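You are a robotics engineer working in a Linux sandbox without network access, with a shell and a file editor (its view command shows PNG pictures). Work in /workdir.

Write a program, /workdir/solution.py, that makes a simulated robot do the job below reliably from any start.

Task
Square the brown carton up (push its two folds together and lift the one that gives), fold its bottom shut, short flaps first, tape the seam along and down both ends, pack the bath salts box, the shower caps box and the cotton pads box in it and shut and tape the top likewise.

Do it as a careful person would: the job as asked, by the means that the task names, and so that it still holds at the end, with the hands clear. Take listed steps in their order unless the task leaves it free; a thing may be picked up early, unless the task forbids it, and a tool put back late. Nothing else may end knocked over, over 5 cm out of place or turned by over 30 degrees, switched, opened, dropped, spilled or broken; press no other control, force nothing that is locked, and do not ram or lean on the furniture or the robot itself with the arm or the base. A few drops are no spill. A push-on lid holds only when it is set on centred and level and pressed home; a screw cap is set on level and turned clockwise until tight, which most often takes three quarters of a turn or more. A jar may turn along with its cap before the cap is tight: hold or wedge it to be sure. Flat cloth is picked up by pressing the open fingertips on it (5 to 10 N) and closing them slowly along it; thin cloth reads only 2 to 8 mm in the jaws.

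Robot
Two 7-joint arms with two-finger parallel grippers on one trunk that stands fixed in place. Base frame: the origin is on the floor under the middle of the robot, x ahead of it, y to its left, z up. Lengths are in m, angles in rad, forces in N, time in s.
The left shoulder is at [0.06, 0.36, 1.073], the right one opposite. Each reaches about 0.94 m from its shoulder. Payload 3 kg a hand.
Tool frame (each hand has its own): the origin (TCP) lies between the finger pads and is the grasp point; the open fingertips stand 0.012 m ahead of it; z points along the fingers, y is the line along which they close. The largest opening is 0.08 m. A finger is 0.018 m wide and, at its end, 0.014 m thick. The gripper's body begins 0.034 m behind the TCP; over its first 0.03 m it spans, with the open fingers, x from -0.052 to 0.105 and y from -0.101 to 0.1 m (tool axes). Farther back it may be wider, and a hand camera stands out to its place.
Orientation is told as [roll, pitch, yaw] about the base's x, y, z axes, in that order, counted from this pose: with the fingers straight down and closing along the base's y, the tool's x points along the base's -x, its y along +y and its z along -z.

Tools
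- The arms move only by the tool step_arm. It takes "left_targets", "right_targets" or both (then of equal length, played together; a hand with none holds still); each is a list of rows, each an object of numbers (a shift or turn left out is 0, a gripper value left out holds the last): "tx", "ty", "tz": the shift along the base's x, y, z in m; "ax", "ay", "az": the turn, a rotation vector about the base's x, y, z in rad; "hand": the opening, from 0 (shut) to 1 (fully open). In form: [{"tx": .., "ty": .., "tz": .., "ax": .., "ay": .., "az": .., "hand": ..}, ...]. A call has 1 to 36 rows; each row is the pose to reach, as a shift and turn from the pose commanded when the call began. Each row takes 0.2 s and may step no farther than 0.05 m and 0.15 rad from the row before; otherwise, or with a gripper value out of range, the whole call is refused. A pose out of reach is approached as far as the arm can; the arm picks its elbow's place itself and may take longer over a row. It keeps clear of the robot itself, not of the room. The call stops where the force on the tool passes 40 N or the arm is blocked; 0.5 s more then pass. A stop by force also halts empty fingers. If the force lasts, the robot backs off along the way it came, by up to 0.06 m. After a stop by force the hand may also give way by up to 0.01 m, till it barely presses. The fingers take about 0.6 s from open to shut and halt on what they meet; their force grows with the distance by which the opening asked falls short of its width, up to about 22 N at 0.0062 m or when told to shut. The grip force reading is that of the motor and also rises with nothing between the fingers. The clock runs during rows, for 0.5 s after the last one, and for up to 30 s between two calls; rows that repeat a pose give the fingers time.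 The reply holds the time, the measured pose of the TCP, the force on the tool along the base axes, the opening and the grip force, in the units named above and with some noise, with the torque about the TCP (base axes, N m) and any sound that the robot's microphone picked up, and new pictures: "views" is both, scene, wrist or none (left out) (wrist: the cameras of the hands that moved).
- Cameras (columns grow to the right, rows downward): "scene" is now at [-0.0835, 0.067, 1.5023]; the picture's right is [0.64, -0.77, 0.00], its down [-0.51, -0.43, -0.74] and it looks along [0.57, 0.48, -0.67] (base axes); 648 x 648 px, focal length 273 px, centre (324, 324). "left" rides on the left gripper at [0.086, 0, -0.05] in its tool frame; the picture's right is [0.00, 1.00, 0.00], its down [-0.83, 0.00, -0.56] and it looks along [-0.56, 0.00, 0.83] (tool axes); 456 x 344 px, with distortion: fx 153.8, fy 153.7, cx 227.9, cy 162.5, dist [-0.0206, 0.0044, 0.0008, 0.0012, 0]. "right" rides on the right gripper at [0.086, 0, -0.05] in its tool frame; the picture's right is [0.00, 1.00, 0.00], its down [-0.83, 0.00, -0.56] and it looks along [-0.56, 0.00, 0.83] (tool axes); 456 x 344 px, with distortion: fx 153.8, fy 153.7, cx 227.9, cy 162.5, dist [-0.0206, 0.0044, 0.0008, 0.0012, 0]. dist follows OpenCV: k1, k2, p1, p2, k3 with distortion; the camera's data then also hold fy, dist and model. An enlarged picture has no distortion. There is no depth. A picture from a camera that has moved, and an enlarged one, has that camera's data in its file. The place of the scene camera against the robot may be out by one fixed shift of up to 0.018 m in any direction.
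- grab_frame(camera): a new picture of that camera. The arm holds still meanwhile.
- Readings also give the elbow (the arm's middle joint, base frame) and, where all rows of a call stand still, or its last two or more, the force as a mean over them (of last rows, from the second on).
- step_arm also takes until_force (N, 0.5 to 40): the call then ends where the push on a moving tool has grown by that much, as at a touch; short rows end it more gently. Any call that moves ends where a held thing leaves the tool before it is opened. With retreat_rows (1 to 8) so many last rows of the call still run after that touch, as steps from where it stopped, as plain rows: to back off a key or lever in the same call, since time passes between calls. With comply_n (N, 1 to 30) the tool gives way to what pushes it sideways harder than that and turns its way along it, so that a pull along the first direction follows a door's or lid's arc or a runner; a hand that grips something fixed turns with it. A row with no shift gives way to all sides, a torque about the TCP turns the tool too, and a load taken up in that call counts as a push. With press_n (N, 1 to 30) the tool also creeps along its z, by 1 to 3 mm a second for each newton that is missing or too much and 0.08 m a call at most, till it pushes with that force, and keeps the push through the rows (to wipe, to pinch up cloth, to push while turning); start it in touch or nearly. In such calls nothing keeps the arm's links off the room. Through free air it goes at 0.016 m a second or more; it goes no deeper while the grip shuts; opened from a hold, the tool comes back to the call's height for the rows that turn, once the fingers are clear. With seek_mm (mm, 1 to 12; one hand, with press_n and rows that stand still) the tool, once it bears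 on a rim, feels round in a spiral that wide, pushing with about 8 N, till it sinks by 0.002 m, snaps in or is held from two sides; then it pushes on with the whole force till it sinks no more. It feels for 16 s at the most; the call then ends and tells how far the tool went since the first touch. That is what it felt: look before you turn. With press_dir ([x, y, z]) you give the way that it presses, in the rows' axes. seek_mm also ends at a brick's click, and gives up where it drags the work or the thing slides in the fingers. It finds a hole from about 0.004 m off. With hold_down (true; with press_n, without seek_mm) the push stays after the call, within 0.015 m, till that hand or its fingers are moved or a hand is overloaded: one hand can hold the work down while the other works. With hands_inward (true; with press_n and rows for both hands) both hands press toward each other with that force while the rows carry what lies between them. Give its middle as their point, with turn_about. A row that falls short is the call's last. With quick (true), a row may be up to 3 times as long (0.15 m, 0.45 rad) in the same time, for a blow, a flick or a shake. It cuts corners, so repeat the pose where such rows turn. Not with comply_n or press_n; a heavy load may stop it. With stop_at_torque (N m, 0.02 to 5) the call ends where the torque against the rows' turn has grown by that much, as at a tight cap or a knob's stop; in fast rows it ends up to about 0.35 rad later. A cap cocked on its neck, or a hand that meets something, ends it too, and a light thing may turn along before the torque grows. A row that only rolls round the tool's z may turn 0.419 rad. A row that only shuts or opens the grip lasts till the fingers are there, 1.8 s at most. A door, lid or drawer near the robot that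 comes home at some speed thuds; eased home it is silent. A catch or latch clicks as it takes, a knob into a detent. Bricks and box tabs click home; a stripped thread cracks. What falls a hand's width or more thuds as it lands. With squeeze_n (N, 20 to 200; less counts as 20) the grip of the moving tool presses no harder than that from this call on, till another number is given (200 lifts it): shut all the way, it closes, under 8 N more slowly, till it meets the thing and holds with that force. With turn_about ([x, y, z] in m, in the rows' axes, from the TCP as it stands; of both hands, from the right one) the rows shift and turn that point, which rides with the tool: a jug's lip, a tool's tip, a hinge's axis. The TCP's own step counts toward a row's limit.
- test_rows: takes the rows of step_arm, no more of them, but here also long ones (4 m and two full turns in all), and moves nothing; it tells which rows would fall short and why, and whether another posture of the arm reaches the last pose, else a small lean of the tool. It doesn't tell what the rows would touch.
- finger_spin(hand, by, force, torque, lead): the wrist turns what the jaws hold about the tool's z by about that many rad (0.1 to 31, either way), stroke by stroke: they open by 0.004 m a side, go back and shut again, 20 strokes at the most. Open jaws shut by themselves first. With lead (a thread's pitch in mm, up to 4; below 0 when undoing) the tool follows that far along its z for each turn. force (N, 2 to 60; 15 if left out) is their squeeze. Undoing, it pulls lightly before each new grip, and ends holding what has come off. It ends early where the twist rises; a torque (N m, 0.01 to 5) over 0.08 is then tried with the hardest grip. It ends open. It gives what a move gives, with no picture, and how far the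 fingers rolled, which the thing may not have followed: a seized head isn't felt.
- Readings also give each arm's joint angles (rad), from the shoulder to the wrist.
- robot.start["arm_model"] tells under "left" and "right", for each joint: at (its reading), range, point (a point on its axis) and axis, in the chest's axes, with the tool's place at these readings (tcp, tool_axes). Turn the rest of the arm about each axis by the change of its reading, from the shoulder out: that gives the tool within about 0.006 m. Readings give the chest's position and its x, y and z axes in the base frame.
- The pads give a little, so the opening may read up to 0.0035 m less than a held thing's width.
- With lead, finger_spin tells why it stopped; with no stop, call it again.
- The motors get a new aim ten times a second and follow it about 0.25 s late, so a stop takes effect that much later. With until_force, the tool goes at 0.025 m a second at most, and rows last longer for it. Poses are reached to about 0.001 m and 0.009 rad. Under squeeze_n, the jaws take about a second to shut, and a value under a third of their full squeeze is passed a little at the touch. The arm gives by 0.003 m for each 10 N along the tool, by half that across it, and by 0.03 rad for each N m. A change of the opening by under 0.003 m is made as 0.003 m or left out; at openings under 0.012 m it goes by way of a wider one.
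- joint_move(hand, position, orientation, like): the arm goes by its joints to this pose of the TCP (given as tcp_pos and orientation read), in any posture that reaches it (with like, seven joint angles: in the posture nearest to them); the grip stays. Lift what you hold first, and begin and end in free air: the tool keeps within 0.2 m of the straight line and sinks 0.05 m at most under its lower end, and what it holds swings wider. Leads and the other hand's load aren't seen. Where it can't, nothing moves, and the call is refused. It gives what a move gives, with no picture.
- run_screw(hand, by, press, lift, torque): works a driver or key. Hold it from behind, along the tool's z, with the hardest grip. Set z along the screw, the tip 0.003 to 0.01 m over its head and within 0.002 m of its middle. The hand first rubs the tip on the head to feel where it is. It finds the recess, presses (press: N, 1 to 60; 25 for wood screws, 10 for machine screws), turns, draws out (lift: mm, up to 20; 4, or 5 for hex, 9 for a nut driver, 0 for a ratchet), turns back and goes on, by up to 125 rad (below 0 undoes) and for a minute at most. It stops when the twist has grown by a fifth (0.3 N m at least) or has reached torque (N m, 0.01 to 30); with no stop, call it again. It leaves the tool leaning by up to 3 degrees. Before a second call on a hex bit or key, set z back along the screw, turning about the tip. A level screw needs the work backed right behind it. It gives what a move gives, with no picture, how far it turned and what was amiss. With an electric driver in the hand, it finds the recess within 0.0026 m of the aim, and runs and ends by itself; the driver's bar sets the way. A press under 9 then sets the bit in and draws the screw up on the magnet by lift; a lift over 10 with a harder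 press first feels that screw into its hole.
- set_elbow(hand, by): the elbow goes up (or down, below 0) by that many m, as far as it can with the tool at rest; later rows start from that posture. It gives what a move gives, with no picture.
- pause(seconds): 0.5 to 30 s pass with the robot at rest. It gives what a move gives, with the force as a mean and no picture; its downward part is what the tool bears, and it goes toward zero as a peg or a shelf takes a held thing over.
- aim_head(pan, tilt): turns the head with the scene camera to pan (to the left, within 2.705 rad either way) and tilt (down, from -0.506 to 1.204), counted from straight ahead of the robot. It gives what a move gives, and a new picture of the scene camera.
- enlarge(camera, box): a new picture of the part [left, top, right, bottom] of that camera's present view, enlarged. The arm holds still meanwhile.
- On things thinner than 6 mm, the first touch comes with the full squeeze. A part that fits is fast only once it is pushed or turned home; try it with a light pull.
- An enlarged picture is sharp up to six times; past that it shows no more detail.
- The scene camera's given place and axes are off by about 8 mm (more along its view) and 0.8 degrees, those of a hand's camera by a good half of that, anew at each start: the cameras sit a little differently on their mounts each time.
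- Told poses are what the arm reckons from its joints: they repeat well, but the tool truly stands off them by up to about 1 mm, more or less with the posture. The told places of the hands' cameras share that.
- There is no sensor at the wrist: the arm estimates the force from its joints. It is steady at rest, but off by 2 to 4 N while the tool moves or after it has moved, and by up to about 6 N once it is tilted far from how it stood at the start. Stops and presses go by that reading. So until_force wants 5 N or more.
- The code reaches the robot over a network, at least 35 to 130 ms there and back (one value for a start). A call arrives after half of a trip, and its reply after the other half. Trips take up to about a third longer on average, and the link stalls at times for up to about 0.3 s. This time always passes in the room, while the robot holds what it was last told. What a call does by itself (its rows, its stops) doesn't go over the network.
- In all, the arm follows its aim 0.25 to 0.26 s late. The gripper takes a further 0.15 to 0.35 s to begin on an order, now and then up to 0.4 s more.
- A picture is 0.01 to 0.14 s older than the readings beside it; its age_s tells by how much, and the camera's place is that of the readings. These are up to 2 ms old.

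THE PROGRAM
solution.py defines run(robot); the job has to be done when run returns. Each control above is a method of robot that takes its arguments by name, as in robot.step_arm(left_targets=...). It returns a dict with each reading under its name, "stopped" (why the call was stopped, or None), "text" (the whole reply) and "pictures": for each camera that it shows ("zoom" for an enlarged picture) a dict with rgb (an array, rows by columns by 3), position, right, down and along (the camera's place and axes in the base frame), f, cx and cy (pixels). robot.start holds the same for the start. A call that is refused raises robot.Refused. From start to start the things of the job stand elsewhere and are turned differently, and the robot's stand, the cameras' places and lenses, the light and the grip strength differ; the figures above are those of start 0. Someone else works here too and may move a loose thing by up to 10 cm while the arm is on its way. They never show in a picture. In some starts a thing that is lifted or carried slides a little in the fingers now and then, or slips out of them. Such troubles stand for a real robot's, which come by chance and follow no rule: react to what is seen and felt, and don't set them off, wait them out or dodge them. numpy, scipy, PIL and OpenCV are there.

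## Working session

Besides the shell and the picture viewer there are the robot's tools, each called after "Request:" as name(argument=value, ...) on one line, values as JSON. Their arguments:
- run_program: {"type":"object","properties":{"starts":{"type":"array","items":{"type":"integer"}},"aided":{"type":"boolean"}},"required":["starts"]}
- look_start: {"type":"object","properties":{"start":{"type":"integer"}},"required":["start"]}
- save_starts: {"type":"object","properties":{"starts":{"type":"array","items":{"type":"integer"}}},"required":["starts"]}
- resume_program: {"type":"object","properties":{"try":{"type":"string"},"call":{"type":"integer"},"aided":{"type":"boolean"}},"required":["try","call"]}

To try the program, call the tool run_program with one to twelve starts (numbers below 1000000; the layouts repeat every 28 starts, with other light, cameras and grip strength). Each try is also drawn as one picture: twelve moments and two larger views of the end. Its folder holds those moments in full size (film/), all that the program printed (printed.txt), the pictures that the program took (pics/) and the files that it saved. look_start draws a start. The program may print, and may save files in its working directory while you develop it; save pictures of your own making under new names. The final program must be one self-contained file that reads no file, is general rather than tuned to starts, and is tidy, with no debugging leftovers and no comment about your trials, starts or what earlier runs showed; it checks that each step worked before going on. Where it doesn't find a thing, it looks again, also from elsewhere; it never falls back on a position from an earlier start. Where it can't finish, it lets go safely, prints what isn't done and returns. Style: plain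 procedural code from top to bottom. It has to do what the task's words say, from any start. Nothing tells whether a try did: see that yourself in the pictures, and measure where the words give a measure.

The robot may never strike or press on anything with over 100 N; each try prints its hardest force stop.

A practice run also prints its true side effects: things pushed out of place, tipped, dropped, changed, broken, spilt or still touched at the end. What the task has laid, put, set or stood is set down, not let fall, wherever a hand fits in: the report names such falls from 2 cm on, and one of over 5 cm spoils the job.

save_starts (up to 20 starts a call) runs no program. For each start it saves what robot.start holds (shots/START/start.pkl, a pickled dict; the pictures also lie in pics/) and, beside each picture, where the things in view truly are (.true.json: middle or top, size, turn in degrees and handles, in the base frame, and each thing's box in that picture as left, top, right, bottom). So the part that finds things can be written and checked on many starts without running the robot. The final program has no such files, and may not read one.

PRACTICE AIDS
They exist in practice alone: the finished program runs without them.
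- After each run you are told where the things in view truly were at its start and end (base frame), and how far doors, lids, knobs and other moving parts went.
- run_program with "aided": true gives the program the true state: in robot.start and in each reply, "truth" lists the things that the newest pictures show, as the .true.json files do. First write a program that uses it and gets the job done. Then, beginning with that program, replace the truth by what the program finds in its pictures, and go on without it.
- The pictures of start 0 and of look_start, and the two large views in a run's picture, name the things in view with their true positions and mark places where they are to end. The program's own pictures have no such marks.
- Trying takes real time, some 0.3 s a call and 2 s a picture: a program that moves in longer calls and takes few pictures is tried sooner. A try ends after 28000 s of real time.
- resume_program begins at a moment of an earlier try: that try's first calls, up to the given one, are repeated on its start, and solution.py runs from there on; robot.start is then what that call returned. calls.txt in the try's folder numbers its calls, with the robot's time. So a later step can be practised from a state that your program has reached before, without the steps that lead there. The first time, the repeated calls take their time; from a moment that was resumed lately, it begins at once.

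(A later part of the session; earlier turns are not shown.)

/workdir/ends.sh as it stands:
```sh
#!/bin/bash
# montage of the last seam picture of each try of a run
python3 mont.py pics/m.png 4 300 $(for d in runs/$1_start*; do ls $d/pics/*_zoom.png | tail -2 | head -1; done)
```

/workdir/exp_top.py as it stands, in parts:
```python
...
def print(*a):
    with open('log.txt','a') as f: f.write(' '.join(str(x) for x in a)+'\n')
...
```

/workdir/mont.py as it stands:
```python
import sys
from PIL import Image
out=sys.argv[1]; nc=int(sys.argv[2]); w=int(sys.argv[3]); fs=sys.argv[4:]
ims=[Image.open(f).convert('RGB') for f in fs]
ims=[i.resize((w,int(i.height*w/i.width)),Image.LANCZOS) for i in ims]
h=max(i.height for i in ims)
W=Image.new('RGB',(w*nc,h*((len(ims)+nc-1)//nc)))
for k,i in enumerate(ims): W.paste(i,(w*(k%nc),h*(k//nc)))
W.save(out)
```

```bash
cd /workdir && sed -n 520,1060p solution.py
```

```text
    picture = look_at(measured("right")[:3, 3], 0.17)
    signs = cv2.morphologyEx(evidence(picture, "tape gun", rest=-1), cv2.MORPH_CLOSE, np.ones((15, 1), np.uint8))
    slide, quality = fit(picture, signs, shape, np.zeros(3), (0.006, 0.006, 4))
    if quality < 0.4 or abs(slide[0]) > 0.025:
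        raise Trouble("the tape gun does not sit in the hand")
    job.held = sitting(*slide)


def follow_slide():
    """Whether the tape gun has slid far between the fingers. If so, note how far: the hand's camera sees its end."""
    picture = look_round("right")
    stations = np.arange(0.04, 0.125, 0.003)
    edge = HANDLE - np.multiply(HANDLE_SIZE, (0.5, 0, 0.5)) + np.outer(stations, X)
    signs = evidence(picture, "tape gun", "cotton pads box")        # sheen makes it pink
    red = sample(picture, signs, apply(measured("right") @ inverse(GUN_GRASP), [edge]))[0] > 0
    if slid := not red[:3].any():
        job.held = inverse(GUN_GRASP) @ shift(stations[red].min(initial=stations[-1]))
    return slid


def find_blank(near=None):
    """The middle of the flat carton, with x toward the fold that gives: the wide upper panel's side."""
    def shape(x, y, yaw):
        wide, narrow = block((LONG, BLANK[1], CARD)), block((SHORT, BLANK[1] - 2 * CARD, CARD))
        panels = [wide - X * SHORT / 2, narrow + (LONG / 2, 0, CARD / 2),
                  wide + (SHORT / 2, 0, BLANK[2] - CARD), narrow + (-LONG / 2, 0, BLANK[2] / 2)]
        return [apply(level(x, y, job.table, yaw), panel) for panel in panels]

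    def slot_contrast(pose):
        along = np.concatenate([np.linspace(-0.11, -0.055, 20), np.linspace(0.055, 0.11, 20)])
        strip = [[(x + (SHORT - LONG) / 2, y, BLANK[2]) for y in along] for x in np.linspace(-0.01, 0.01, 21)]
        return np.ptp(sample(picture, np.float32(picture["rgb"][..., 0]), apply(pose, strip)).mean(1))

    rough, picture = find("carton", [block(BLANK)], BLANK, near, least=0.85)
    rough = max((rough, rough @ turn(Z, 180)), key=slot_contrast)
    guess = np.array([*rough[:2, 3], heading(rough)])
    (x, y, yaw), _ = fit(picture, evidence(picture, "carton", rest=-0.5), shape, guess, (0.004, 0.004, 2))
    return level(x, y, job.table, yaw)


def find_tube(near, angle):
    """The carton as it lies on a long wall: the middle of that wall, and how far it has opened."""
    def shape(x, y, yaw, opened):
        rise = SHORT * np.array([cos(opened), 0, sin(opened)]) + 2 * CARD * Z
        floor = block((LONG + CARD, BLANK[1], 0))
        return [apply(level(x, y, job.table, yaw), np.vstack([floor, floor + rise]))]

    return fit_carton(shape, near, [angle], [10])


def find_carton(near, end, short=0, long=0):
    """The standing carton: its pose and how far its two short and two long upper flaps lean inward."""
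    def shape(x, y, yaw, skew, *flaps):
        pose = level(x, y, job.table, yaw) @ rigid((0, 0, 0), np.column_stack([X, Y + X * sin(skew), Z]))
        parts = [block((LONG, SHORT + 2 * CARD, RIM[end])),
                 block((LONG + 2 * CARD, SHORT, RIM[end] - 2 * CARD)) + CARD * Z]
        for wall, angle in zip((0, 180, 90, -90), flaps):
            out, width, height = (SHORT, LONG, RIM[end]) if wall % 180 else (LONG, SHORT, RIM[end] - CARD)
            hinge = turn(Z, wall) @ shift((out + CARD) / 2, 0, height)
            parts.append(apply(hinge @ turn(Y, -angle), block((CARD, width - CARD, FLAP))))
        return [apply(pose, part) for part in parts]

    pose, angles = fit_carton(shape, near, [0, short, short, long, long], [4, 20, 20, 15, 15])
    return pose, angles[1:3], angles[3:]


def note_backdrop(blank):
    """Remember what looks like card but isn't the carton, such as the drawings on the leaflet."""
    picture = job.overview["scene"]
    brown = np.uint8(evidence(picture, "carton", "tape") > 0)
    brown[silhouette(picture, [apply(blank, block(BLANK + 0.03))]) > 0] = 0
    job.backdrop = np.float32(cv2.dilate(brown, np.ones((3, 3), np.uint8)))


def fit_carton(shape, near, angles, spreads):
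    """The pose near a guess, and the angles, for which shape(x, y, yaw, *angles) covers the card that is seen."""
    for attempt in range(2):
        if attempt:
            clear_view()
        picture = look_at(near[:3, 3] + 0.1 * Z, 0.25)
        guess = np.array([*near[:2, 3], heading(near), *angles])
        signs = evidence(picture, "carton", "tape", rest=-0.5)
        signs *= 1 - sample(job.overview["scene"], job.backdrop, picture["position"] + rays(picture))
        values, quality = fit(picture, signs, shape, guess, [0.015, 0.015, 6, *spreads])
        if quality > 0.55:
            return level(*values[:2], job.table, values[2]), values[3:]
    raise Trouble("the carton does not stand as it should")


def seam_is_taped(end):
    """Whether tape shows all along the seam and on the near wall: it is less blue than the card beside it."""
    picture = look_at(apply(job.carton, RIM[end] * Z), 0.17)
    stations = [(x, RIM[end] + CARD / 2) for x in np.linspace(-0.09, 0.09, 9)]
    stations += [(-LONG / 2 - CARD, RIM[end] - depth) for depth in (0.018, 0.033)]
    points = [[(x, y, z) for y in (-0.05, -0.01, 0.01, 0.05)] for x, z in stations]
    blue = sample(picture, tint(picture), apply(job.carton, points))[..., 1]
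    return min(blue @ (0.5, -0.5, -0.5, 0.5)) > 0.15


# ---------------------------------------------------------------- getting ready

def find_mark(picture, hand_pose, window):
    """Where a hand camera's black housing shows, within a window of where it should."""
    corners = apply(hand_pose @ shift(*MARK) @ turn(Y, MARK_TILT), CUBE * MARK_SIZE)
    mask = silhouette(picture, [corners])
    left, top, width, height = cv2.boundingRect(mask)
    pattern = np.float32(np.pad(mask[top:top + height, left:left + width], 8))
    pattern = cv2.GaussianBlur(pattern, (0, 0), 2.5) - pattern
    shade = np.pad(np.log(np.float32(picture["rgb"].max(2)) + 8), window + 8, mode="edge")
    shade = shade[top:top + height + 2 * window + 16, left:left + width + 2 * window + 16]
    corner = cv2.minMaxLoc(cv2.matchTemplate(shade, pattern, cv2.TM_CCORR))[3]
    return project(picture, apply(hand_pose, MARK)) + corner - window


def calibrate_camera():
    """Show the scene camera both hands in several places and work out how it truly sits."""
    job.overview["scene"] = call("aim_head", pan=0.0, tilt=0.8)["pictures"]["scene"]
    views = []
    for x, y, z, roll in ((0.48, 0.22, 1.12, 0), (0.62, 0.25, 0.98, 45), (0.5, 0.22, 0.88, 30),
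                          (0.68, 0.22, 0.87, 0), (0.68, 0.42, 0.87, 0), (0.48, 0.42, 0.87, 0)):
        pair = [shift(x, y * side, z) @ turn(X, -roll * side) @ turn(Z, 60 * side) @ DOWN for side in (1, -1)]
        move_both([pair] * 3, jaws=1)
        for hand in SIDE:
            views.append((look_at(apply(measured(hand), MARK), 0.0), measured(hand)))

    def misses(error):
        return (np.array([project(corrected(view, error), apply(pose, MARK)) for view, pose in views]) - marks).ravel()

    error = np.zeros(6)
    for window in (120, 30, 10):
        marks = [find_mark(corrected(view, error), pose, window) for view, pose in views]
        error = least_squares(misses, error, loss="soft_l1", x_scale=0.001).x
    if np.median(np.abs(misses(error))) > 2:
        raise Trouble("the scene camera does not show the hands clearly")
    job.camera_error = error


def nearer_hand(point):
    return min(SIDE, key=lambda hand: stretch(hand, point))


def feel_table():
    """Touch the middle of the flat carton to learn the table's height."""
    clear_view()
    map_table()
    blank = find_blank()
    for _ in range(3):
        point = blank[:3, 3]
        hand = nearer_hand(point)
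        above = tips(*point)
        move_one(hand, [raised(above, 0.2), raised(above, 0.045)], jaws=0.3)
        if not move_one(hand, raised(above, -0.03), step=CREEP, until_force=6):
            raise Trouble("the table is not to be felt")
        job.table = measured(hand)[2, 3] - TIP - BLANK[2]
        clear_view()
        blank = find_blank(blank)
        if np.linalg.norm(blank[:2, 3] - point[:2]) < 0.06:
            map_table()
            match_hand_cameras()
            note_backdrop(blank)
            return
    raise Trouble("the carton does not lie still")


def parking_place(spot, taken, gap, wish=(-0.14, 0.4)):
    """The place for a box, clear of the work at a spot and of taken places, that is nearest to a wish; or None."""
    grid = table_grid()
    ahead, left, _ = np.moveaxis(apply(inverse(spot), grid), 2, 0)
    free = (left > 0.3) & (left < 0.6) & (job.inside > 0.04) & (stretch("left", grid) < REACH) & (grid[..., 0] > 0.45)
    for point in taken:
        free &= np.linalg.norm(grid - point, axis=2) > gap
    awkward = np.abs(ahead - wish[0]) + 0.5 * np.abs(left - wish[1])
    return grid[free][awkward[free].argmin()] if free.any() else None


def clearance(gun, spot):
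    """How far the tape gun lies outside the room where the arms pass low when they work at a spot."""
    outline = np.vstack([HANDLE + CUBE * HANDLE_SIZE, disc(ROLL, ROLL_RADIUS)])
    return (np.abs(apply(inverse(spot) @ gun, outline)[:, :2]) - (0.11, 0.34)).max(1).min()


def choose_spot():
    """Pick the work spot: as straight ahead as the table, the tape gun and room for the boxes allow."""
    def nearest_spot(bearing, room):
        distance = 0.63
        for offset in (0, LONG / 2, -LONG / 2):
            ahead, left, _ = apply(turn(Z, -bearing), table_grid()[job.inside > room - abs(offset) / 3]).T
            distance = max(distance, ahead[np.abs(left - offset) < 0.005].min(initial=1.0))
        return turn(Z, bearing) @ shift(distance, 0, job.table)

    def usable(spot, gap):
        if max(stretch("left", apply(spot, 0.041 * X)), stretch("right", spot[:3, 3])) > REACH + 0.015:
            return False
        places = []
        while len(places) < len(BOXES) and (place := parking_place(spot, places, gap)) is not None:
            places.append(place)
        return len(places) == len(BOXES)

    def awkward(spot):
        return clearance(job.gun, spot) < 0.01, abs(heading(spot)) + 400 * np.linalg.norm(spot[:2, 3])

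    job.gun = find_gun()
    for gap, room in itertools.product((0.115, 0.105, 0.095), (0.09, 0.08, 0.07, 0.06, 0.05)):
        spots = [nearest_spot(bearing, room) for bearing in range(-17, 18)]
        if spots := [spot for spot in spots if usable(spot, gap)]:
            job.spot = min(spots, key=awkward)
            return
    raise Trouble("there is no room on the table where both hands reach")


def drag(hand, on, way):
    """Lower a hand to a pose where it presses lightly on a thing, slide that along a way and lift off."""
    for _ in range(3):
        move_one(hand, raised(on, 0.04), jaws=0.2)
        if move_one(hand, raised(on, 0.008), step=0.008, until_force=8):
            break
        if not move_one(hand, [on, on], step=CREEP, until_force=30):
            move_one(hand, shift(*way[:2]) @ on, step=0.005, until_force=30)
            break
        on = rigid(on[:3, 3], (turn(Z, 8 * SIDE[hand]) @ on)[:3, :3])       # a fingertip's edge has caught
    move_one(hand, raised(job.aim[hand], 0.04), step=0.012)


def drag_clear(hand, top, goal):
    """Slide a thing that has come to lie by the carton to a point, the hand's flat back to the carton."""
    def pressing(lean):
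        return raised(job.carton @ tips(*point, -yaw * SIDE[hand], lean) @ shift(-FINGER * np.sign(lean)), -0.003)

    def awkward(lean):
        wrist = apply(pressing(lean), -WRIST * Z)
        return max(REACH, *stretch(hand, [wrist, wrist + way])), abs(lean - 25 * sin(yaw))

    way = (goal - top) * (1, 1, 0)
    point = apply(inverse(job.carton), top - 0.005 * way / np.linalg.norm(way))     # pressed farther ahead, it tips
    ahead, left = np.clip(point[:2], (-LONG / 2, -SHORT / 2), (LONG / 2, SHORT / 2)) - point[:2]
    yaw = min(165, abs(np.degrees(np.arctan2(left, ahead))))
    on = pressing(min(range(-10, 26), key=awkward))
    move_one(hand, raised(on, 0.2))
    drag(hand, on, way)
    stand_aside([hand])


def slide_box(name, way):
    """Slide a box that the left hand cannot grasp along a way."""
    top = job.boxes[name][:3, 3] + Z * BOXES[name][2]
    start = top - 0.008 * way / np.linalg.norm(way)
    hand = nearer_hand(start)
    out = away(hand, start)
    start -= out * max(0.0, stretch(hand, start) - FAR_REACH)
    lean = np.interp(stretch(hand, [start, start + way]).max(), (0.76, FAR_REACH), (30, 45), left=0)
    yaw = np.degrees(np.arctan2(out[1], out[0])) - 170 * SIDE[hand]     # the hand camera away from the table
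    on = raised(tips(*start, yaw, -lean), FINGER * sin(lean) - 0.003)
    halfway = tips(*(start - out * max(0.0, stretch(hand, start) - 0.7))[:2], job.table + 0.22, yaw / 2)
    move_one(hand, halfway)
    drag(hand, on, way)
    move_one(hand, halfway)
    stand_aside([hand])


def others(name):
    """Where the other boxes lie on the table."""
    return [box[:3, 3] for other, box in job.boxes.items() if other != name]


def hemmed_in(name):
    """Whether another box stands where the fingers have to go down."""
    def outline(pose, size):
        return cv2.minAreaRect(np.float32(1000 * apply(pose, block(size))[:, :2]))

    fingers = outline(job.boxes[name], (0.024, BOXES[name][1] + 0.05, 0))
    return any(cv2.rotatedRectangleIntersection(fingers, outline(box, BOXES[other]))[0]
               for other, box in job.boxes.items() if other != name)


def pick_box(name, depth, offset=0.0):
    """One go at a box with the left hand, the fingertips `depth` down its sides and `offset` from its middle.

    Tells whether the box is in the hand. If not, it has moved or has been slid to a better place.
    """
    _, width, height = BOXES[name]
    box, wide = job.boxes[name], (width + 0.018) / JAWS
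    beyond = stretch("left", box[:3, 3]) - REACH
    if beyond > 0.01:
        slide_box(name, -(beyond + 0.02) * away("left", box[:3, 3]))
        return False
    grasp = level(*box[:3, 3], wrap(heading(box) + 30, 180) - 30) @ tips(-offset, 0, height - depth)
    move(raised(grasp, 0.11), jaws=wide)
    moved = inverse(box) @ find_box(name, box)
    if np.linalg.norm(moved[:3, 3]) > 0.007 or abs(wrap(heading(moved), 180)) > 8:
        return False
    move([raised(grasp, 0.11), raised(grasp, 0.05)], step=0.03)
    if move(grasp, step=0.005, until_force=8):
        stand_aside(["left"])
        job.boxes[name] = box = find_box(name, box)
        if hemmed_in(name):
            slide_box(name, -0.06 * np.sign(box[:2, 0] @ from_shoulder("left", box[:3, 3])) * box[:3, 0])
        return False
    set_jaws("left", (width - 0.004) / JAWS, squeeze_n=20)          # shut any farther, the jaws crush a light box
    if not gripping("left") or abs(opening("left") - width) > 0.006:
        set_jaws("left", wide)
        return False
    move(raised(grasp, 0.02), step=0.01)
    return True


def park_box(name, place):
    """One go at setting a box down at a place on the table."""
    depth = 0.018
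    with suppress(Slipped):
        if pick_box(name, depth):
            down = level(*place, heading(job.spot)) @ tips(0, 0, BOXES[name][2] - depth)
            move([raised(job.aim["left"], 0.05), raised(down, 0.07), raised(down, 0.016)], step=0.03)
            move(down, step=0.004, until_force=8)
            set_jaws("left", (BOXES[name][1] + 0.018) / JAWS)
    stand_aside(["left"])


def make_room():
    """Move the boxes that lie in the way, close together or out of reach to the left of the spot."""
    def astray(name):
        box = job.boxes[name]
        return (apply(inverse(job.spot) @ box, block(BOXES[name]))[:, 1].min() < 0.262
                or stretch("left", box[:3, 3]) > REACH + 0.01
                or np.linalg.norm(others(name) - box[:3, 3], axis=1).min() < 0.09 or hemmed_in(name))

    job.boxes = dict.fromkeys(BOXES)
    for _ in range(16):
        job.boxes = {name: find_box(name, box) for name, box in job.boxes.items()}
        if not any(map(astray, BOXES)):
            return
        name = min(filter(astray, BOXES), key=lambda one: (hemmed_in(one), stretch("left", job.boxes[one][:3, 3])))
        places = [parking_place(job.spot, others(name), gap) for gap in (0.11, 0.1, 0.094)]
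        if places[-1] is None:
            break
        park_box(name, next(place for place in places if place is not None))
        job.boxes[name] = None
    raise Trouble("the boxes are still in the way")


def centre_blank():
    """Press on the flat carton and slide it to the spot, the fold that gives to the right."""
    goal = job.spot @ level(0, -SHORT / 2 - 0.015, 0, -90)
    blank = find_blank()
    for _ in range(8):
        yaw = wrap(heading(goal) - heading(blank))
        if np.linalg.norm(goal[:3, 3] - blank[:3, 3]) < 0.01 and abs(yaw) < 3:
            job.carton = blank @ shift(-SHORT / 2)
            return
        yaw = np.clip(yaw, -45, 45)
        start = level(*blank[:3, 3], heading(job.spot) - yaw / 2)
        presses = {"left": tips(0, 0.1, BLANK[2] - 0.007, -90), "right": tips(0, -0.1, BLANK[2] - 0.005, 90)}
        if any(stretch(hand, (start @ press)[:3, 3]) > REACH for hand, press in presses.items()):
            yaw, presses = 0, {nearer_hand(blank[:3, 3]): tips(0, 0, BLANK[2] - 0.005)}
        slid = level(*goal[:3, 3], heading(start))
        way = [slid @ turn(Z, yaw * part) for part in np.linspace(0, 1, 6)]
        for poses, step in (([raised(start, 0.15), raised(start, 0.02)], 0.04), ([start], 0.005), (way, 0.015),
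                            ([raised(way[-1], 0.03)], 0.01)):
            move(**{hand: [pose @ press for pose in poses] for hand, press in presses.items()}, jaws=0.5, step=step)
        stand_aside()
        blank = find_blank(goal)
    raise Trouble("the flat carton does not slide to the work spot")


# ---------------------------------------------------------------- setting the carton up

def at_fixed_fold(angle, push):
    """The left hand on the table against the fold that stays down; it leans away as the wall rises."""
    lean = np.interp(angle, (30, 84), (0, 35))
    height = 0.0025 + 2 * FINGER * sin(lean)
    wall = max(0.0, height - CARD - CARD * cos(angle)) * cos(angle) / sin(angle) - CARD * sin(angle)
    return job.carton @ tips(wall + push - LONG / 2, 0, height, 0, lean) @ shift(FINGER)


def at_rising_fold(angle, push, press=0.0):
    """The open right hand with one fingertip's edge in the fold that gives and the other on the top panel."""
    fold = shift(LONG / 2 + SHORT * cos(angle) - push, 0, CARD + SHORT * sin(angle) - press)
    return job.carton @ fold @ turn(Y, np.interp(angle, (20, 60), (9, 3))) @ tips(-JAWS / 2, 0, 0, 90)


def open_blank(flat):
    """Push the two folds together, lift the one that gives and fold it well past square."""
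    def hands(angle, push, press=0.0):
        return at_fixed_fold(angle, push), at_rising_fold(angle, push, press)

    def squeeze():
        return (force("right") - force("left")) @ job.carton[:3, 0] / 2

    move_both([[raised(pose, height) for pose in hands(flat, -0.012)] for height in (0.15, 0.06)], jaws=1)
    set_jaws("left", 0.4)
    if move_both([hands(flat, -0.012)], step=0.005, until_force=8):
        return False
    take_bearings(SIDE)
    move_both([hands(flat, -0.012), hands(flat, 0.014)], step=0.004)
    if squeeze() < 12:
        return False
    lifting = [hands(angle, push) for angle, push
               in ((flat, 0.014), (7, 0.013), (12, 0.011), (20, 0.007), (30, 0.004), (40, 0.003))]
    move_both(lifting, step=0.006)
    if squeeze() > 14:                      # it has risen as one stiff board
        move_both([*lifting[::-1], hands(flat, -0.012)], step=0.008)
        return False
    move_both([hands(angle, 0.003, press) for angle, press in ((50, 0.001), (60, 0.002), (72, 0.003), (84, 0.011))],
              step=0.008)
    # From here on the right hand presses the carton on the table, and the left makes way for the wall.
    move(at_fixed_fold(84, -0.015), at_rising_fold(96, 0.001, 0.011), step=0.008)
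    move([raised(at_fixed_fold(84, -out), up) for out, up in ((0.025, 0.05), (0.07, 0.1), (0.2, 0.2))])
    past_square = [at_rising_fold(angle, 0, press) for angle, press in np.linspace((103, 0.008), (131, 0.002), 5)]
    back = [at_rising_fold(angle, 0, -lift) for angle, lift in ((115, 0.002), (100, 0.006), (80, 0.03))]
    move(right=past_square, step=0.008)
    call("pause", seconds=10)
    move(right=back, step=0.015)
    return True


def square_up():
    """Open the carton so far that it springs back to square."""
    for flat in (2.1, 1.7, 2.6, 2.1):
        opened = open_blank(flat)
        stand_aside()
        if not opened:
            centre_blank()
            continue
        job.carton, (job.opened,) = find_tube(job.carton, 85)
        if abs(job.opened - 90) < 12:
            return
    raise Trouble("the carton does not stay square")


def clamp(middle, half, roll, droop=0):
    """Both hands pointing at each other, their fingertips `half` to either side of a pose."""
    return [middle @ shift(y=side * half) @ turn(Y, roll) @ tips(0, 0, 0, 90 * side, droop - 90) for side in (1, -1)]


def stand_up():
    """Take the carton between both hands and tip it onto its open top flaps."""
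    above_middle, half = 0.042, LONG / 2 - 0.003
    height = SHORT / 2 + CARD + above_middle
    start = job.carton @ level(height * cos(job.opened), 0, height, 90)
    end = job.spot @ shift(above_middle, 0, BLANK[1] / 2)
    move_both([clamp(raised(start, 0.12), 0.2, -90), clamp(raised(start, 0.06), 0.135, -90)], jaws=0.35)
    move_both([clamp(start, 0.125, -90)], step=0.02)
    move_both([clamp(start, half, -90)], step=0.006)
    way = []
    for angle in range(0, 91, 15):
        middle = between(start, end, angle / 90)
        middle[2, 3] = job.table + 0.015 + height * cos(angle) + BLANK[1] / 2 * sin(angle)
        way.append(clamp(middle, half, angle - 90))
    move_both(way, step=0.02, swing=0.1)
    move_both([clamp(end, half, 0)], step=0.005, until_force=8)
    move_both([clamp(end, 0.125, 0), clamp(raised(end, 0.04), 0.2, 0)], step=0.02)
    stand_aside()
    job.carton = find_carton(crosswise(), "bottom")[0]


# ---------------------------------------------------------------- folding flaps

def turning_hand():
    return nearer_hand(job.spot[:3, 3])


def crosswise():
    """The carton's pose with one end toward each hand."""
    return job.spot @ turn(Z, -90 * SIDE[turning_hand()])


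def overreach(carton):
    """How far the taping arm's wrist would have to leave its easy range at the two ends of a carton."""
    far, near = stretch("right", apply(carton, [(0.16, -0.21, 0), (-0.29, -0.21, 0)]))
    return max(0, far - 0.765) + max(0, 0.29 - near)


def lengthwise():
    """The carton's pose with its seam running away, turned so that the taping arm reaches both ends."""
    return min((job.spot @ turn(Z, yaw) for yaw in sorted(range(-25, 26), key=abs)), key=overreach)


def swivel(end, goal):
    """Take an upright long flap and slide the carton round by it."""
    hand = turning_hand()
    grasp = tips(0, -SIDE[hand] * (SHORT + CARD) / 2, RIM[end] + 0.043)
    move_one(hand, [raised(job.carton @ grasp, height) for height in (0.1, 0.04)], jaws=0.6)
    if move_one(hand, job.carton @ grasp, step=0.005, until_force=8):
        raise Trouble("the long flap does not stand upright")
    set_jaws(hand, 0, squeeze_n=200)
    if opening(hand) < CARD / 2:
        raise Trouble("the long flap is not between the fingers")
    move_one(hand, [between(job.carton, goal, part) @ grasp for part in np.linspace(0, 1, 7)], swing=0.1)
    set_jaws(hand, 0.5)
    move_one(hand, raised(goal @ grasp, 0.08))
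    stand_aside([hand])


def fold_short_flaps(end):
    """Fold both short flaps in at once, past flat, and hold them until their creases have set."""
    if abs(wrap(heading(job.carton) - heading(crosswise()))) > 20:
        swivel(end, crosswise())
        job.carton = find_carton(crosswise(), end)[0]
    side = SIDE[turning_hand()]
    hinges = job.carton @ level(0, 0, RIM[end] - CARD, 90 * side)

    def hands(out, left, right):
        return hinges @ tips(0, out, left), hinges @ tips(0, -out, right)

    move_both([hands(0.22, 0.1, 0.1), hands(0.18, 0.05, 0.05)], jaws=1)
    way = [hands(out, z, z) for out, z in ((0.15, 0.05), (0.125, 0.045), (0.122, 0.02), (0.122, 0.002))]
    if end == "bottom":
        way += [hands(0.122, -0.036, -0.036), hands(0.128, -0.04, -0.04)]
    else:
        way += [hands(0.122, *(-0.016, -0.006)[::side])]    # the boxes leave less room
    move_both(way, step=0.01)
    call("pause", seconds=10)
    move_both([way[-2], hands(0.122, 0.1, 0.1)], step=0.02)
    stand_aside()
    job.carton, short, _ = find_carton(job.carton, end, short=70)
    return min(short) > 30


def at_long_flap(end, hand, angle, lean, radius=None):
    """A hand with its fingertips on the outside of its long flap, which leans inward by an angle."""
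    side = SIDE[hand]
    radius = radius or np.interp(angle, (30, 80), (0.045, 0.034))
    gap = CARD / 2 + FINGER * abs(cos(angle + lean))
    out = (SHORT + CARD) / 2 - radius * sin(angle) + gap * cos(angle)
    return job.carton @ tips(0, side * out, RIM[end] + radius * cos(angle) + gap * sin(angle), -90 * side, lean)


def outward(hand, pose, out, up):
    return shift(*job.carton[:3, 1] * SIDE[hand] * out) @ raised(pose, up)


def reach_long_flaps(end, hands, angle, lean):
    ready = {hand: at_long_flap(end, hand, angle, lean) for hand in hands}
    move(**{hand: [outward(hand, pose, 0.05, 0.07), pose] for hand, pose in ready.items()}, jaws=1)


def push_long_flaps(end, hands, leans):
    """Push long flaps down flat. Tells whether they went there without jamming on the short ones."""
    def ways(angles):
        return {hand: [at_long_flap(end, hand, angle, np.interp(angle, (0, 55), leans)) for angle in angles]
                for hand in hands}
```

```bash
cd /workdir && sed -n 1060,1570p solution.py
```

```text
                for hand in hands}

    if move(**ways(range(8, 53, 11)), step=0.005, until_force=25):
        return False
    move(**ways(range(63, 97, 11)), step=0.006)
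    return True


def fold_long_flaps(end):
    """Fold the long flaps over the short ones. At the top these spring up, so a hand holds them down."""
    swivel(end, lengthwise())
    job.carton = find_carton(lengthwise(), end, short=70)[0]
    if end == "bottom":
        reach_long_flaps(end, SIDE, -20, 15)
        flat = push_long_flaps(end, SIDE, (15, 30))
    else:
        over, on = (job.carton @ tips(x, 0.035, RIM[end] + z, -90) for x, z in ((0.006, 0.051), (-0.002, -0.012)))
        reach_long_flaps(end, ["right"], -25, 20)
        move([raised(over, 0.07), over], jaws=1)
        move(on, step=0.01)
        flat = push_long_flaps(end, ["right"], (20, 45))
        move(raised(on, 0.11))
        reach_long_flaps(end, ["left"], -25, 20)
        flat = flat and push_long_flaps(end, ["left"], (20, 45))
    if flat:
        call("pause", seconds=6)
    move(**{hand: outward(hand, job.aim[hand], 0.06, 0.1) for hand in SIDE}, step=0.02)
    stand_aside()
    job.carton, _, long = find_carton(job.carton, end, short=80, long=50 if flat else 10)
    return flat and min(long) > 25


def shut(end):
    """Fold the upper end shut, short flaps first."""
    for _ in range(3):
        if fold_short_flaps(end) and fold_long_flaps(end):
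            return
    raise Trouble("the flaps do not stay folded")


# ---------------------------------------------------------------- taping

WALL = LONG / 2 + CARD + ROLLER_RADIUS      # the roller's axis when it touches an end wall


def take_handle(hand, grasp):
    """One go at the tape gun's handle, at a pose in the gun's frame. Tells whether the jaws hold it."""
    move_one(hand, shift(-0.03, 0.06 * SIDE[hand], 0.14) @ job.gun @ grasp, jaws=0.6)
    before, job.gun = job.gun, find_gun(job.gun)
    return np.linalg.norm(apply(job.gun, HANDLE) - apply(before, HANDLE)) < 0.004 and grip_handle(hand, grasp)


def grip_handle(hand, grasp):
    """Go down astride the handle and shut the jaws in stages. Tells whether they hold it."""
    behind = job.gun @ shift(-0.008) @ grasp
    move_one(hand, [raised(behind, 0.1), raised(behind, 0.05)], step=0.025)
    if not move_one(hand, behind, step=0.005, until_force=8):
        set_jaws(hand, 0.4)
        for ahead in (0.002, 0.001):                                     # up to the roll, then ease off it
            move_one(hand, job.gun @ shift(ahead) @ grasp, step=0.003)
        set_jaws(hand, 0.255, squeeze_n=20)
        set_jaws(hand, 0, squeeze_n=200)
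        if 0.018 < opening(hand) < 0.03:
            job.gun_home = job.gun if job.gun_home is None else job.gun_home
            return True
        set_jaws(hand, 0.6)
    move_one(hand, raised(job.aim[hand], 0.1), step=0.02)
    return False


def release_handle(hand):
    set_jaws(hand, 0.6)
    move_one(hand, [raised(job.aim[hand], up) @ shift(0.006) for up in (0, 0.1)], step=0.02)


def slide_gun(goal):
    """Slide the tape gun to a pose by the end of its handle, with the hand that gets it farthest."""
    for _ in range(6):
        job.gun = find_gun(job.gun)
        if close_to(job.gun, goal, 0.018):
            return
        way = np.array([between(job.gun, goal, part) for part in np.linspace(0, 1, 11)])
        tails = (way @ GUN_TAIL)[:, :3, 3]
        reached = {hand: np.cumprod(stretch(hand, tails) < FAR_REACH - 0.035).sum() for hand in ("right", "left")}
        hand = max(reached, key=reached.get)
        if reached[hand] < 2:
            break
        farthest = max(tails[:reached[hand]], key=lambda tail: stretch(hand, tail))
        axis = np.cross(away(hand, farthest), Z) @ (job.gun @ GUN_TAIL)[:3, :3]
        grasp = GUN_TAIL @ turn(axis, np.interp(stretch(hand, farthest), (REACH, FAR_REACH), (0, 36)))
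        if take_handle(hand, grasp):
            move_one(hand, way[:reached[hand]] @ grasp, step=0.012, swing=0.06)
            job.gun = job.aim[hand] @ inverse(grasp)
            release_handle(hand)
        stand_aside([hand])
    raise Trouble("the tape gun does not slide to its place")


def fetch_gun():
    """See to it that the tape gun lies within the right hand's reach and as clear of the work as can be."""
    def flaw(gun, margin):
        beyond = stretch("right", (gun @ GUN_GRASP)[:3, 3]) - REACH
        return 10 * max(0, beyond + margin / 2) + max(0, margin - clearance(gun, job.spot))

    job.gun = find_gun(job.gun)
    if flaw(job.gun, 0) > 0:
        on_right = apply(inverse(job.spot), table_grid())[..., 1] < 0
        places = [level(x, y, job.table + GUN_HEIGHT, heading(like)) @ shift(*-ROLL)
                  for x, y, _ in table_grid()[on_right & (job.inside > 0.04)][::3] for like in (job.gun, job.spot)]
        best = min(places, key=lambda gun: (flaw(gun, 0.02), np.linalg.norm(gun - job.gun)))
        if flaw(best, 0.02) < flaw(job.gun, 0):
            slide_gun(best)


def swing_gun():
    """Turn the tape gun round where it lies with its handle pointing away from the robot."""
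    grasp = GUN_TAIL @ turn(Z, 180)
    yaw = (80 if heading(job.gun) > 0 else -30) - heading(job.gun)       # as far as the wrist turns
    if take_handle("right", grasp):
        move(right=[job.gun @ turn(Z, angle) @ grasp for angle in np.linspace(0, yaw, 16)], step=0.012, swing=0.06)
        job.gun = job.gun @ turn(Z, yaw)
        release_handle("right")
    stand_aside(["right"])


def lay_out_gun(clearing, place):
    """Lift the overturned tape gun by the end of its handle, let it hang, and lay it out from a clearing to a place."""
    def hanging(angle, length=0.292):
        end = level(*clearing, heading(job.spot)) @ shift(0.07 - length * cos(angle), 0, length * sin(angle))
        return end @ turn(Y, -angle / 2) @ DOWN

    tail = GUN_TAIL @ shift(0.01, 0, 0.002)                              # so that the handle's end clears the palm
    grasp = tail @ turn(Y, 180)
    yaw = wrap(heading(job.gun @ grasp @ DOWN) - 45) + 45                # the way round that the wrist can turn
    lifted, halfway = (tips(*job.gun[:2, 3], job.table + 0.3, angle) for angle in (yaw, yaw / 2))
    move(right=[halfway, lifted], jaws=0.6)
    with suppress(Slipped):
        if grip_handle("right", grasp):
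            move(right=lifted, step=0.015, squeeze_n=20)
    with suppress(Slipped):
        move(right=[halfway, hanging(75, 0.33)], step=0.02, swing=0.1)
        if gripping("right"):
            move(right=[*map(hanging, range(75, 15, -9)), raised(place @ tail, 0.015)], step=0.012, swing=0.06)
            move(right=place @ tail, step=0.004, until_force=10)
            job.gun = place
            release_handle("right")
    stand_aside(["right"])


def roll_gun_flat(clearing):
    """Draw the tape gun that stands on its edge to a clearing by its handle, and roll it onto its side plate."""
    tail, yaw = apply(job.gun, GUN_TAIL[:3, 3]), wrap(heading(job.gun) - 45) + 45
    grasp = tips(*tail - 0.01 * Z, yaw)
    ends = (*apply(grasp, -0.13 * X)[:2], yaw), (*(clearing + 0.03 * X)[:2], heading(job.spot))
    way = [level(x, y, job.table, angle) @ shift(-0.13, 0, 0.085) @ DOWN for x, y, angle in np.linspace(*ends, 10)]
    rolled = way[-1] @ turn(X, -60 * np.sign(job.gun[:3, 2] @ grasp[:3, 1]))
    halfway, above = (tips(*tail[:2], job.table + 0.26, angle) for angle in (yaw / 2, yaw))
    move(right=[halfway, above, raised(grasp, 0.12)], jaws=0.8)
    move(right=grasp, step=0.005, until_force=8)
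    set_jaws("right", 0.34, squeeze_n=20)
    with suppress(Trouble):
        if gripping("right"):
            move(right=[*way, rolled], step=0.012, swing=0.06)
    set_jaws("right", 0.8)
    clear = job.aim["right"] @ shift(z=-0.06)
    move(right=[clear, raised(clear, 0.12), halfway], step=0.02)
    stand_aside(["right"])


def recover_gun(place):
    """See that the tape gun lies at a place; if it has slipped out of the hand on the way, bring it there."""
    free = table_grid()[job.inside > 0.05]
    clearing = free[np.hypot(stretch("right", free) - 0.59, apply(inverse(job.spot), free)[:, 1] + 0.4).argmin()]
    for _ in range(12):
        job.gun = find_gun(job.gun)
        if close_to(job.gun, place, 0.018):
            return
        fallen = find_fallen_gun(job.gun)
        if standing := abs(fallen[2, 2]) < 0.5:
            job.gun = fallen
        roll, tail = apply(job.gun, [ROLL, GUN_TAIL[:3, 3]])
        overturned, backward = job.gun[2, 2] < 0, abs(heading(job.gun)) > 100
        cramped = np.linalg.norm([roll, tail] - job.carton[:3, 3], axis=1).min() < 0.24
        far = stretch("right", roll) < REACH < stretch("right", tail)
        if standing and np.linalg.norm(tail - job.carton[:3, 3]) < 0.22:
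            drag_clear("right", tail + 0.011 * Z, tail + 0.1 * (clearing - tail) / np.linalg.norm(clearing - tail))
        elif standing:
            roll_gun_flat(clearing)
        elif (backward or cramped or far) and np.linalg.norm((roll - clearing)[:2]) > 0.05:
            drag_clear("right", roll + (GUN_HEIGHT - 0.004) * Z, clearing)
            job.gun = shift(*(clearing - roll)[:2]) @ job.gun
        elif overturned:
            lay_out_gun(clearing, place)
        elif backward:
            swing_gun()
        else:
            slide_gun(place)
    raise Trouble("the tape gun cannot be brought back")


def return_gun():
    slide_gun(job.gun_home)


def pick_gun():
    """Grasp the handle with a finger against the roll, which keeps the gun from twisting in the jaws."""
    for _ in range(4):
        fetch_gun()
        if take_handle("right", GUN_GRASP):
            job.held = inverse(GUN_GRASP)
            return
    raise Trouble("the tape gun cannot be grasped")


def put_gun_down(end):
    """Take both hands off the carton and lay the tape gun where it was taken."""
    if job.aim["left"][2, 3] < job.table + 0.25:
        move(outward("left", job.aim["left"], 0.05, 0.07), step=0.02)
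    stand_aside(["left"])
    if not gripping("right"):
        return
    follow_slide()
    beside = outward("right", gun_pose(end, -0.05, 0.09, 20), 0.22, 0)
    lift = apply(beside @ job.held, ROLLER)[2] - apply(job.aim["right"] @ job.held, ROLLER)[2]
    down = job.gun @ inverse(job.held)
    clear = raised(job.aim["right"], max(0.0, lift - 0.03))
    move(right=[clear, beside, gun_level(), raised(down, 0.07), raised(down, 0.025)], step=0.02, swing=0.06)
    move(right=down, step=0.004, until_force=10)
    release_handle("right")


def gun_level():
    """The right hand beside the carton with the tape gun level: here it has room to turn it upright."""
    return job.carton @ tips(0, -0.34, 0.11)


def gun_pose(end, x, z, slant):
    """The right hand with the roller over the seam's line; the handle slants back from upright."""
    roller = job.carton @ shift(x, 0, RIM[end] + CARD / 2 + z)
    return roller @ turn(X, 90) @ turn(Z, slant - 90) @ shift(*-ROLLER) @ inverse(job.held)


def roll_to(end, *points, step=0.005):
    """Lead the roller through (x, z, slant) points. Tells what was heard on the way."""
    way = []
    for point in points:
        count = 1 + int(abs(point[2] - job.roller[2]) / 3)
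        way += [gun_pose(end, *one) for one in np.linspace(job.roller, point, count + 1)[1:]]
        job.roller = point
    job.heard = ""
    move(right=way, step=step, swing=0.06)
    return job.heard


def tape_wall(end, side, heights, slant, pushes):
    """Press the roller on an end wall, harder until the tape is heard to pull. Tells at how many heights it was."""
    taken = 0
    for z in heights:
        pulled = False
        while not pulled:
            pulled = "rip" in roll_to(end, (side * (WALL - pushes[0]), z, slant), step=0.003)
            if pulled or len(pushes) == 1:
                break
            pushes = pushes[1:]
        taken += pulled
    return taken


def lay_strip(end):
    """Run one strip up the far wall, along the seam and down the near wall and cut it. Tells whether it took."""
    def upright(x, out):
        return outward("right", gun_pose(end, x, 0.1 - RIM[end], 0), out, 0)

    job.roller = (WALL + 0.018, min(-0.04, 0.1 - RIM[end]), 0)
    move(right=raised(job.aim["right"], 0.03), step=0.005)
    move(right=[raised(job.aim["right"], 0.03), gun_level(), upright(0.02, 0.22)], step=0.02, swing=0.06)
    lift_elbow("right")
    find_held_gun()
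    move(right=[upright(job.roller[0], 0.125), gun_pose(end, *job.roller)], step=0.02, swing=0.06)
    holding = job.carton @ tips(-0.07, 0, RIM[end] - 0.008)
    move([raised(holding, 0.13), raised(holding, 0.07)], jaws=1)
    move(raised(holding, 0.015), step=0.008)
    move(holding, step=0.003)

    roll_to(end, (WALL + 0.008, -0.04, 0))
    if follow_slide():
        return False
    far = tape_wall(end, 1, (-0.04, -0.012), 0, (0.008, 0.012, 0.016, 0.02))
    over, on = ROLLER_RADIUS + 0.008, ROLLER_RADIUS - 0.003
    roll_to(end, (WALL + 0.002, -0.006, 0), (WALL, over, 0), (0.102, over, 0), step=0.008)
    if "rip" not in roll_to(end, (0.102, on, 0), (0.075, on, 0), step=0.004) and not far:
        return False
    move(raised(holding, 0.06), step=0.015)
    move(outward("left", holding, 0.2, 0.06))
    roll_to(end, (-0.04, on, 10))
    holding = shift(*0.04 * job.carton[:3, 0]) @ at_long_flap(end, "left", 90, 45, 0.032)
    move([outward("left", holding, 0.1, 0.07), raised(holding, 0.02)], jaws=0.6)
    move(raised(holding, -0.009), step=0.005)
    roll_to(end, (-0.104, on, 10))
    roll_to(end, (-0.112, over, 15), (-WALL - 0.008, over, 50), (-WALL - 0.008, -0.014, 85), step=0.012)
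    near = tape_wall(end, -1, (-0.014, -0.04), 85, (0.003, 0.005, 0.007, 0.01))

    heard = roll_to(end, (-WALL - 0.001, -0.04, 85), (-WALL - 0.001, -0.04, 33), step=0.012)
    if "snap" not in heard:
        heard += roll_to(end, (-WALL, -0.04, 25))
    heard += roll_to(end, (-WALL - 0.025, -0.03, 33), (-WALL - 0.025, 0.06, 33), step=0.015)
    return far == near == 2 and "snap" in heard


def centre_carton(end, taped):
    """Find the folded carton. If it has been knocked off its place, slide it back between both hands."""
    for _ in range(3):
        job.carton = find_carton(job.carton, end, short=90, long=90 if taped else 60)[0]
        in_reach = overreach(job.carton) < overreach(lengthwise()) + 0.015
        if close_to(job.carton, lengthwise(), 0.035) and (taped or in_reach):
            return
        start, goal = (raised(pose, RIM[end] - 0.03) for pose in (job.carton, lengthwise()))
        move_both([clamp(raised(start, 0.12), 0.14, 0, 45), clamp(start, 0.105, 0, 45)], jaws=1, step=0.03)
        way = [between(start, goal, part) for part in np.linspace(0, 1, 6)]
        move_both([clamp(middle, SHORT / 2 + 0.006, 0, 45) for middle in way], step=0.008)
        move_both([clamp(goal, 0.105, 0, 45), clamp(raised(goal, 0.12), 0.14, 0, 45)], step=0.02)
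        stand_aside()
        job.carton = lengthwise()
    raise Trouble("the carton does not stay in its place")


def tape(end):
    """Tape a seam, with a further strip if one is not heard and seen to be whole."""
    for _ in range(5):
        whole = False
        pick_gun()
        with suppress(Trouble):
            whole = lay_strip(end)
        with suppress(Slipped):
            put_gun_down(end)
        stand_aside()
        job.carton = find_carton(job.carton, end, short=90, long=90)[0]
        recover_gun(job.gun)
        centre_carton(end, whole)
        if whole and seam_is_taped(end):
            return
    raise Trouble("the tape does not hold")


# ---------------------------------------------------------------- packing

def turn_over():
    """Take the carton by its long walls, roll it end over end and set it down on its bottom."""
    half, droop = SHORT / 2 - 0.003, 12
    start, aloft, end = raised(job.carton, 0.102), raised(lengthwise(), 0.16), raised(lengthwise(), 0.066)
    move_both([clamp(raised(start, 0.12), 0.16, -180, -droop), clamp(raised(start, 0.03), 0.095, -180, -droop)], jaws=1)
    move_both([clamp(start, 0.09, -180, -droop), clamp(start, half, -180, -droop)], step=0.006)
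    move_both([clamp(aloft, half, roll, droop * cos(roll)) for roll in range(-180, 1, 15)], step=0.015)
    move_both([clamp(raised(end, 0.03), half, 0, droop)], step=0.015)
    move_both([clamp(end, half, 0, droop)], step=0.004, until_force=8)
    move_both([clamp(raised(end, 0.005), 0.09, 0, droop), clamp(raised(end, 0.14), 0.14, 0, droop)], step=0.02)
    stand_aside()
    job.carton = find_carton(lengthwise(), "top")[0]


def spread_long_flaps():
    """Bend the top's long flaps outward, where the hand can press them down as it reaches in."""
    def hands(out, z):
        return [job.carton @ tips(0, side * out, RIM["top"] + z, -90 * side, 25) for side in (1, -1)]

    move_both([hands(0.09, 0.13), hands(0.06, 0.1)], jaws=1)
    move_both([hands(0.046, 0.075), hands(0.046, 0.055)], step=0.02)
    move_both([hands(0.072 + 0.055 * sin(angle) - 0.01 * cos(angle), 0.055 * cos(angle) + 0.006 * sin(angle))
               for angle in range(0, 91, 10)], step=0.012)
    call("pause", seconds=1)
    move_both([hands(0.13, 0.1)], step=0.02)
    stand_aside()


def raise_long_flaps():
    """Bend the top's spread long flaps back up."""
    def hands(angle):
        return [at_long_flap("top", hand, angle, np.clip(8 - angle, 15, 55), 0.047) for hand in SIDE]

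    for _ in range(4):
        job.carton, _, long = find_carton(job.carton, "top", long=-45)
        if min(long) > -15:
            return
        lowest = max(-90, min(long) - 17)
        ready = [outward(hand, pose, 0.06, 0.04) for hand, pose in zip(SIDE, hands(lowest))]
        move_both([[raised(pose, 0.04) for pose in ready], ready, hands(lowest)], jaws=1)
        move_both([hands(angle) for angle in np.linspace(lowest, 14, 7)], step=0.012)
        move_both([hands(-35)], step=0.02)
        stand_aside()
    raise Trouble("the long flaps do not stand up again")


def place_inside(name, end, height):
    """Where in the carton the left hand's camera sees a box at a height, or None."""
    point, fullness = spot_colour(name, (*BOXES[name][:2], 2 * height), "left")
    place = apply(inverse(end), point)[:2]
    return place if fullness > 0.15 and np.all(np.abs(place) < (LONG / 2, SHORT / 2)) else None


def get_ready_for(name):
    """See to it that a box lies clear of the carton and that the long flaps are spread."""
    for _ in range(8):
        job.carton, _, long = find_carton(job.carton, "top", long=-25)
        job.boxes[name] = box = find_box(name, job.boxes[name])
        ahead, left, _ = apply(inverse(job.carton), box[:3, 3])
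        place = parking_place(job.carton, others(name), 0.09, (ahead, left))
        if left < 0.24 and stretch("left", box[:3, 3]) < REACH + 0.01 and place is not None:
            if left < 0.171:
                raise_long_flaps()
            drag_clear("left", box[:3, 3] + BOXES[name][2] * Z, place)
            job.boxes[name] = None
        elif max(long) > -25:
            spread_long_flaps()
        else:
            return
    raise Trouble(f"the {name} and the carton are not ready for packing")


def put_in(name, yaw, depth, height, place=(0.051, 0)):
    """Set a box into the far (yaw 0) or near (yaw -180) end, and tell where it then lies.

    It is held `depth` down its sides, and the fingertips go down to `height`, as far as the hand fits in.
    """
    offset = 0.01
    for _ in range(8):
        get_ready_for(name)
        end, seen = job.carton @ turn(Z, yaw), None
        beside = job.carton @ tips(0, 0.2, 0.22, yaw / 2)
        above, inside = (end @ shift(*place) @ tips(-offset, 0, z) for z in (0.22, height))
        with suppress(Slipped):
            if pick_box(name, depth, offset):
                move([raised(job.aim["left"], 0.06), beside, above], step=0.03)
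                move(raised(inside, 0.05), step=0.015)
                move(inside, step=0.006)
        if (inverse(job.carton) @ measured("left"))[1, 3] < 0.15:
            set_jaws("left", (BOXES[name][1] + 0.012) / JAWS)
            move([above, above], step=0.02)
            seen = place_inside(name, end, height)
            move(beside)
        stand_aside(["left"])
        if seen is not None:
            del job.boxes[name]
            return seen
    raise Trouble(f"the {name} cannot be put in")


def pack():
    """Stack two boxes in the far end and set the tallest into the near end."""
    first = put_in("bath salts box", 0, 0.011, 0.056)
    put_in("shower caps box", 0, 0.016, 0.076, np.clip(first + (0.01, 0), (0.02, -0.018), (0.051, 0.018)))
    put_in("cotton pads box", -180, 0.014, 0.056)
    raise_long_flaps()


STEPS = [
    ("calibrate the scene camera", calibrate_camera),
    ("feel the table", feel_table),
    ("choose a work spot", choose_spot),
    ("move the boxes aside", make_room),
    ("bring the tape gun within reach", fetch_gun),
    ("slide the flat carton to the spot", centre_blank),
    ("square the carton up", square_up),
    ("stand it bottom up", stand_up),
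    ("fold the bottom shut", shut, "bottom"),
    ("tape the bottom", tape, "bottom"),
    ("turn the carton over", turn_over),
    ("pack the three boxes", pack),
    ("fold the top shut", shut, "top"),
    ("tape the top", tape, "top"),
    ("leave the tape gun where it was", return_gun),
]


def begin(robot):
    vars(job).clear()
    job.robot, job.reading, job.heard = robot, robot.start, ""
    job.aim = {hand: measured(hand) for hand in SIDE}
    job.camera_error, job.overview, job.table_tint = np.zeros(6), {}, {}
    job.table = 0.74                        # a common table height, good until it has been felt
    job.gun_home = None


def let_go():
    """Lower what the hands still carry until it stands, open them and take them clear."""
    take_bearings(SIDE)
    clamping = all(abs(job.aim[hand][2, 2]) < 0.3 for hand in SIDE)
    if loaded := [hand for hand in SIDE if clamping or gripping(hand)]:
        height = min(job.aim[hand][2, 3] for hand in loaded) - job.table - (0.06 if clamping else 0.025)
        with suppress(Trouble):
            move(**{hand: raised(job.aim[hand], -height) for hand in loaded}, step=0.005, until_force=8)
    with suppress(Trouble):
        move_both([[job.aim[hand] for hand in SIDE]], jaws=1)
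        move_both([[job.aim[hand] @ shift(z=-0.05) for hand in SIDE]], step=0.02)
    with suppress(Trouble):
        clear_view()


def run(robot):
    begin(robot)
    for number, (_, step, *arguments) in enumerate(STEPS):
        try:
            step(*arguments)
        except Trouble as trouble:
            let_go()
            print(f"Given up: {trouble}. Not done: {'; '.join(rest[0] for rest in STEPS[number:])}.")
            return
    print("The carton is packed, and taped at the bottom and the top.")
```

```bash
cd /workdir && ./ends.sh 132 && cp pics/m.png pics/ends132.png; python3 mont.py pics/last132.png 4 400 $(for d in runs/132_start*; do ls $d/film/11_*; done); python3 - <<'E'
from PIL import Image
print(Image.open('/workdir/runs/132_start170/film.png').size, Image.open('/workdir/pics/last132.png').size)
E
cat odd.py | head -40; head -5 runs/132_start170/calls.txt
```

```text
(1280, 1000) (1600, 750)
# compare a try's call sequence with a clean dev try's, print the extra calls with the step's name
import sys,difflib,numpy as np
def seq(d):
    L=[l.split() for l in open(d+'/calls.txt')]; t=[0]+[float(l[1]) for l in L]
    return [(l[3],t[i+1]-t[i]) for i,l in enumerate(L)]
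ref='runs/107_start119'; A=seq(ref); names={int(l.split()[0]):l[:110].strip() for l in open(ref+'/trace.txt')}
for d in sys.argv[1:]:
    B=seq(d); n,m=len(A),len(B); C=np.zeros((n+1,m+1)); C[:,0]=np.arange(n+1); C[0]=np.arange(m+1)
    cost=lambda a,b: 3 if a[0]!=b[0] else min(1.5,abs(a[1]-b[1])/(0.5+0.3*a[1]))
    for i in range(n):
        for j in range(m): C[i+1,j+1]=min(C[i,j]+cost(A[i],B[j]),C[i,j+1]+(.2 if A[i][0]=='set_elbow' else 1),C[i+1,j]+(.2 if B[j][0]=='set_elbow' else 1))
    i,j,out=n,m,[]
    while i and j:
        if abs(C[i,j]-C[i-1,j-1]-cost(A[i-1],B[j-1]))<1e-9: i-=1;j-=1
        elif abs(C[i,j]-C[i,j-1]-(.2 if B[j-1][0]=='set_elbow' else 1))<1e-9:
            if B[j-1][0]=='step_arm': out.append((j,i))
            j-=1
        else: i-=1
    print(d); g={}
    for j,i in out[::-1]: g.setdefault(i,[]).append(j)
    for i in g: print('  ',g[i][0],'x%d'%len(g[i]),'after',names.get(i,names.get(i-1,names.get(i-2))))
1 1.2 s aim_head
2 4.0 s step_arm
3 4.0 s enlarge
4 4.1 s enlarge
5 6.5 s step_arm
```

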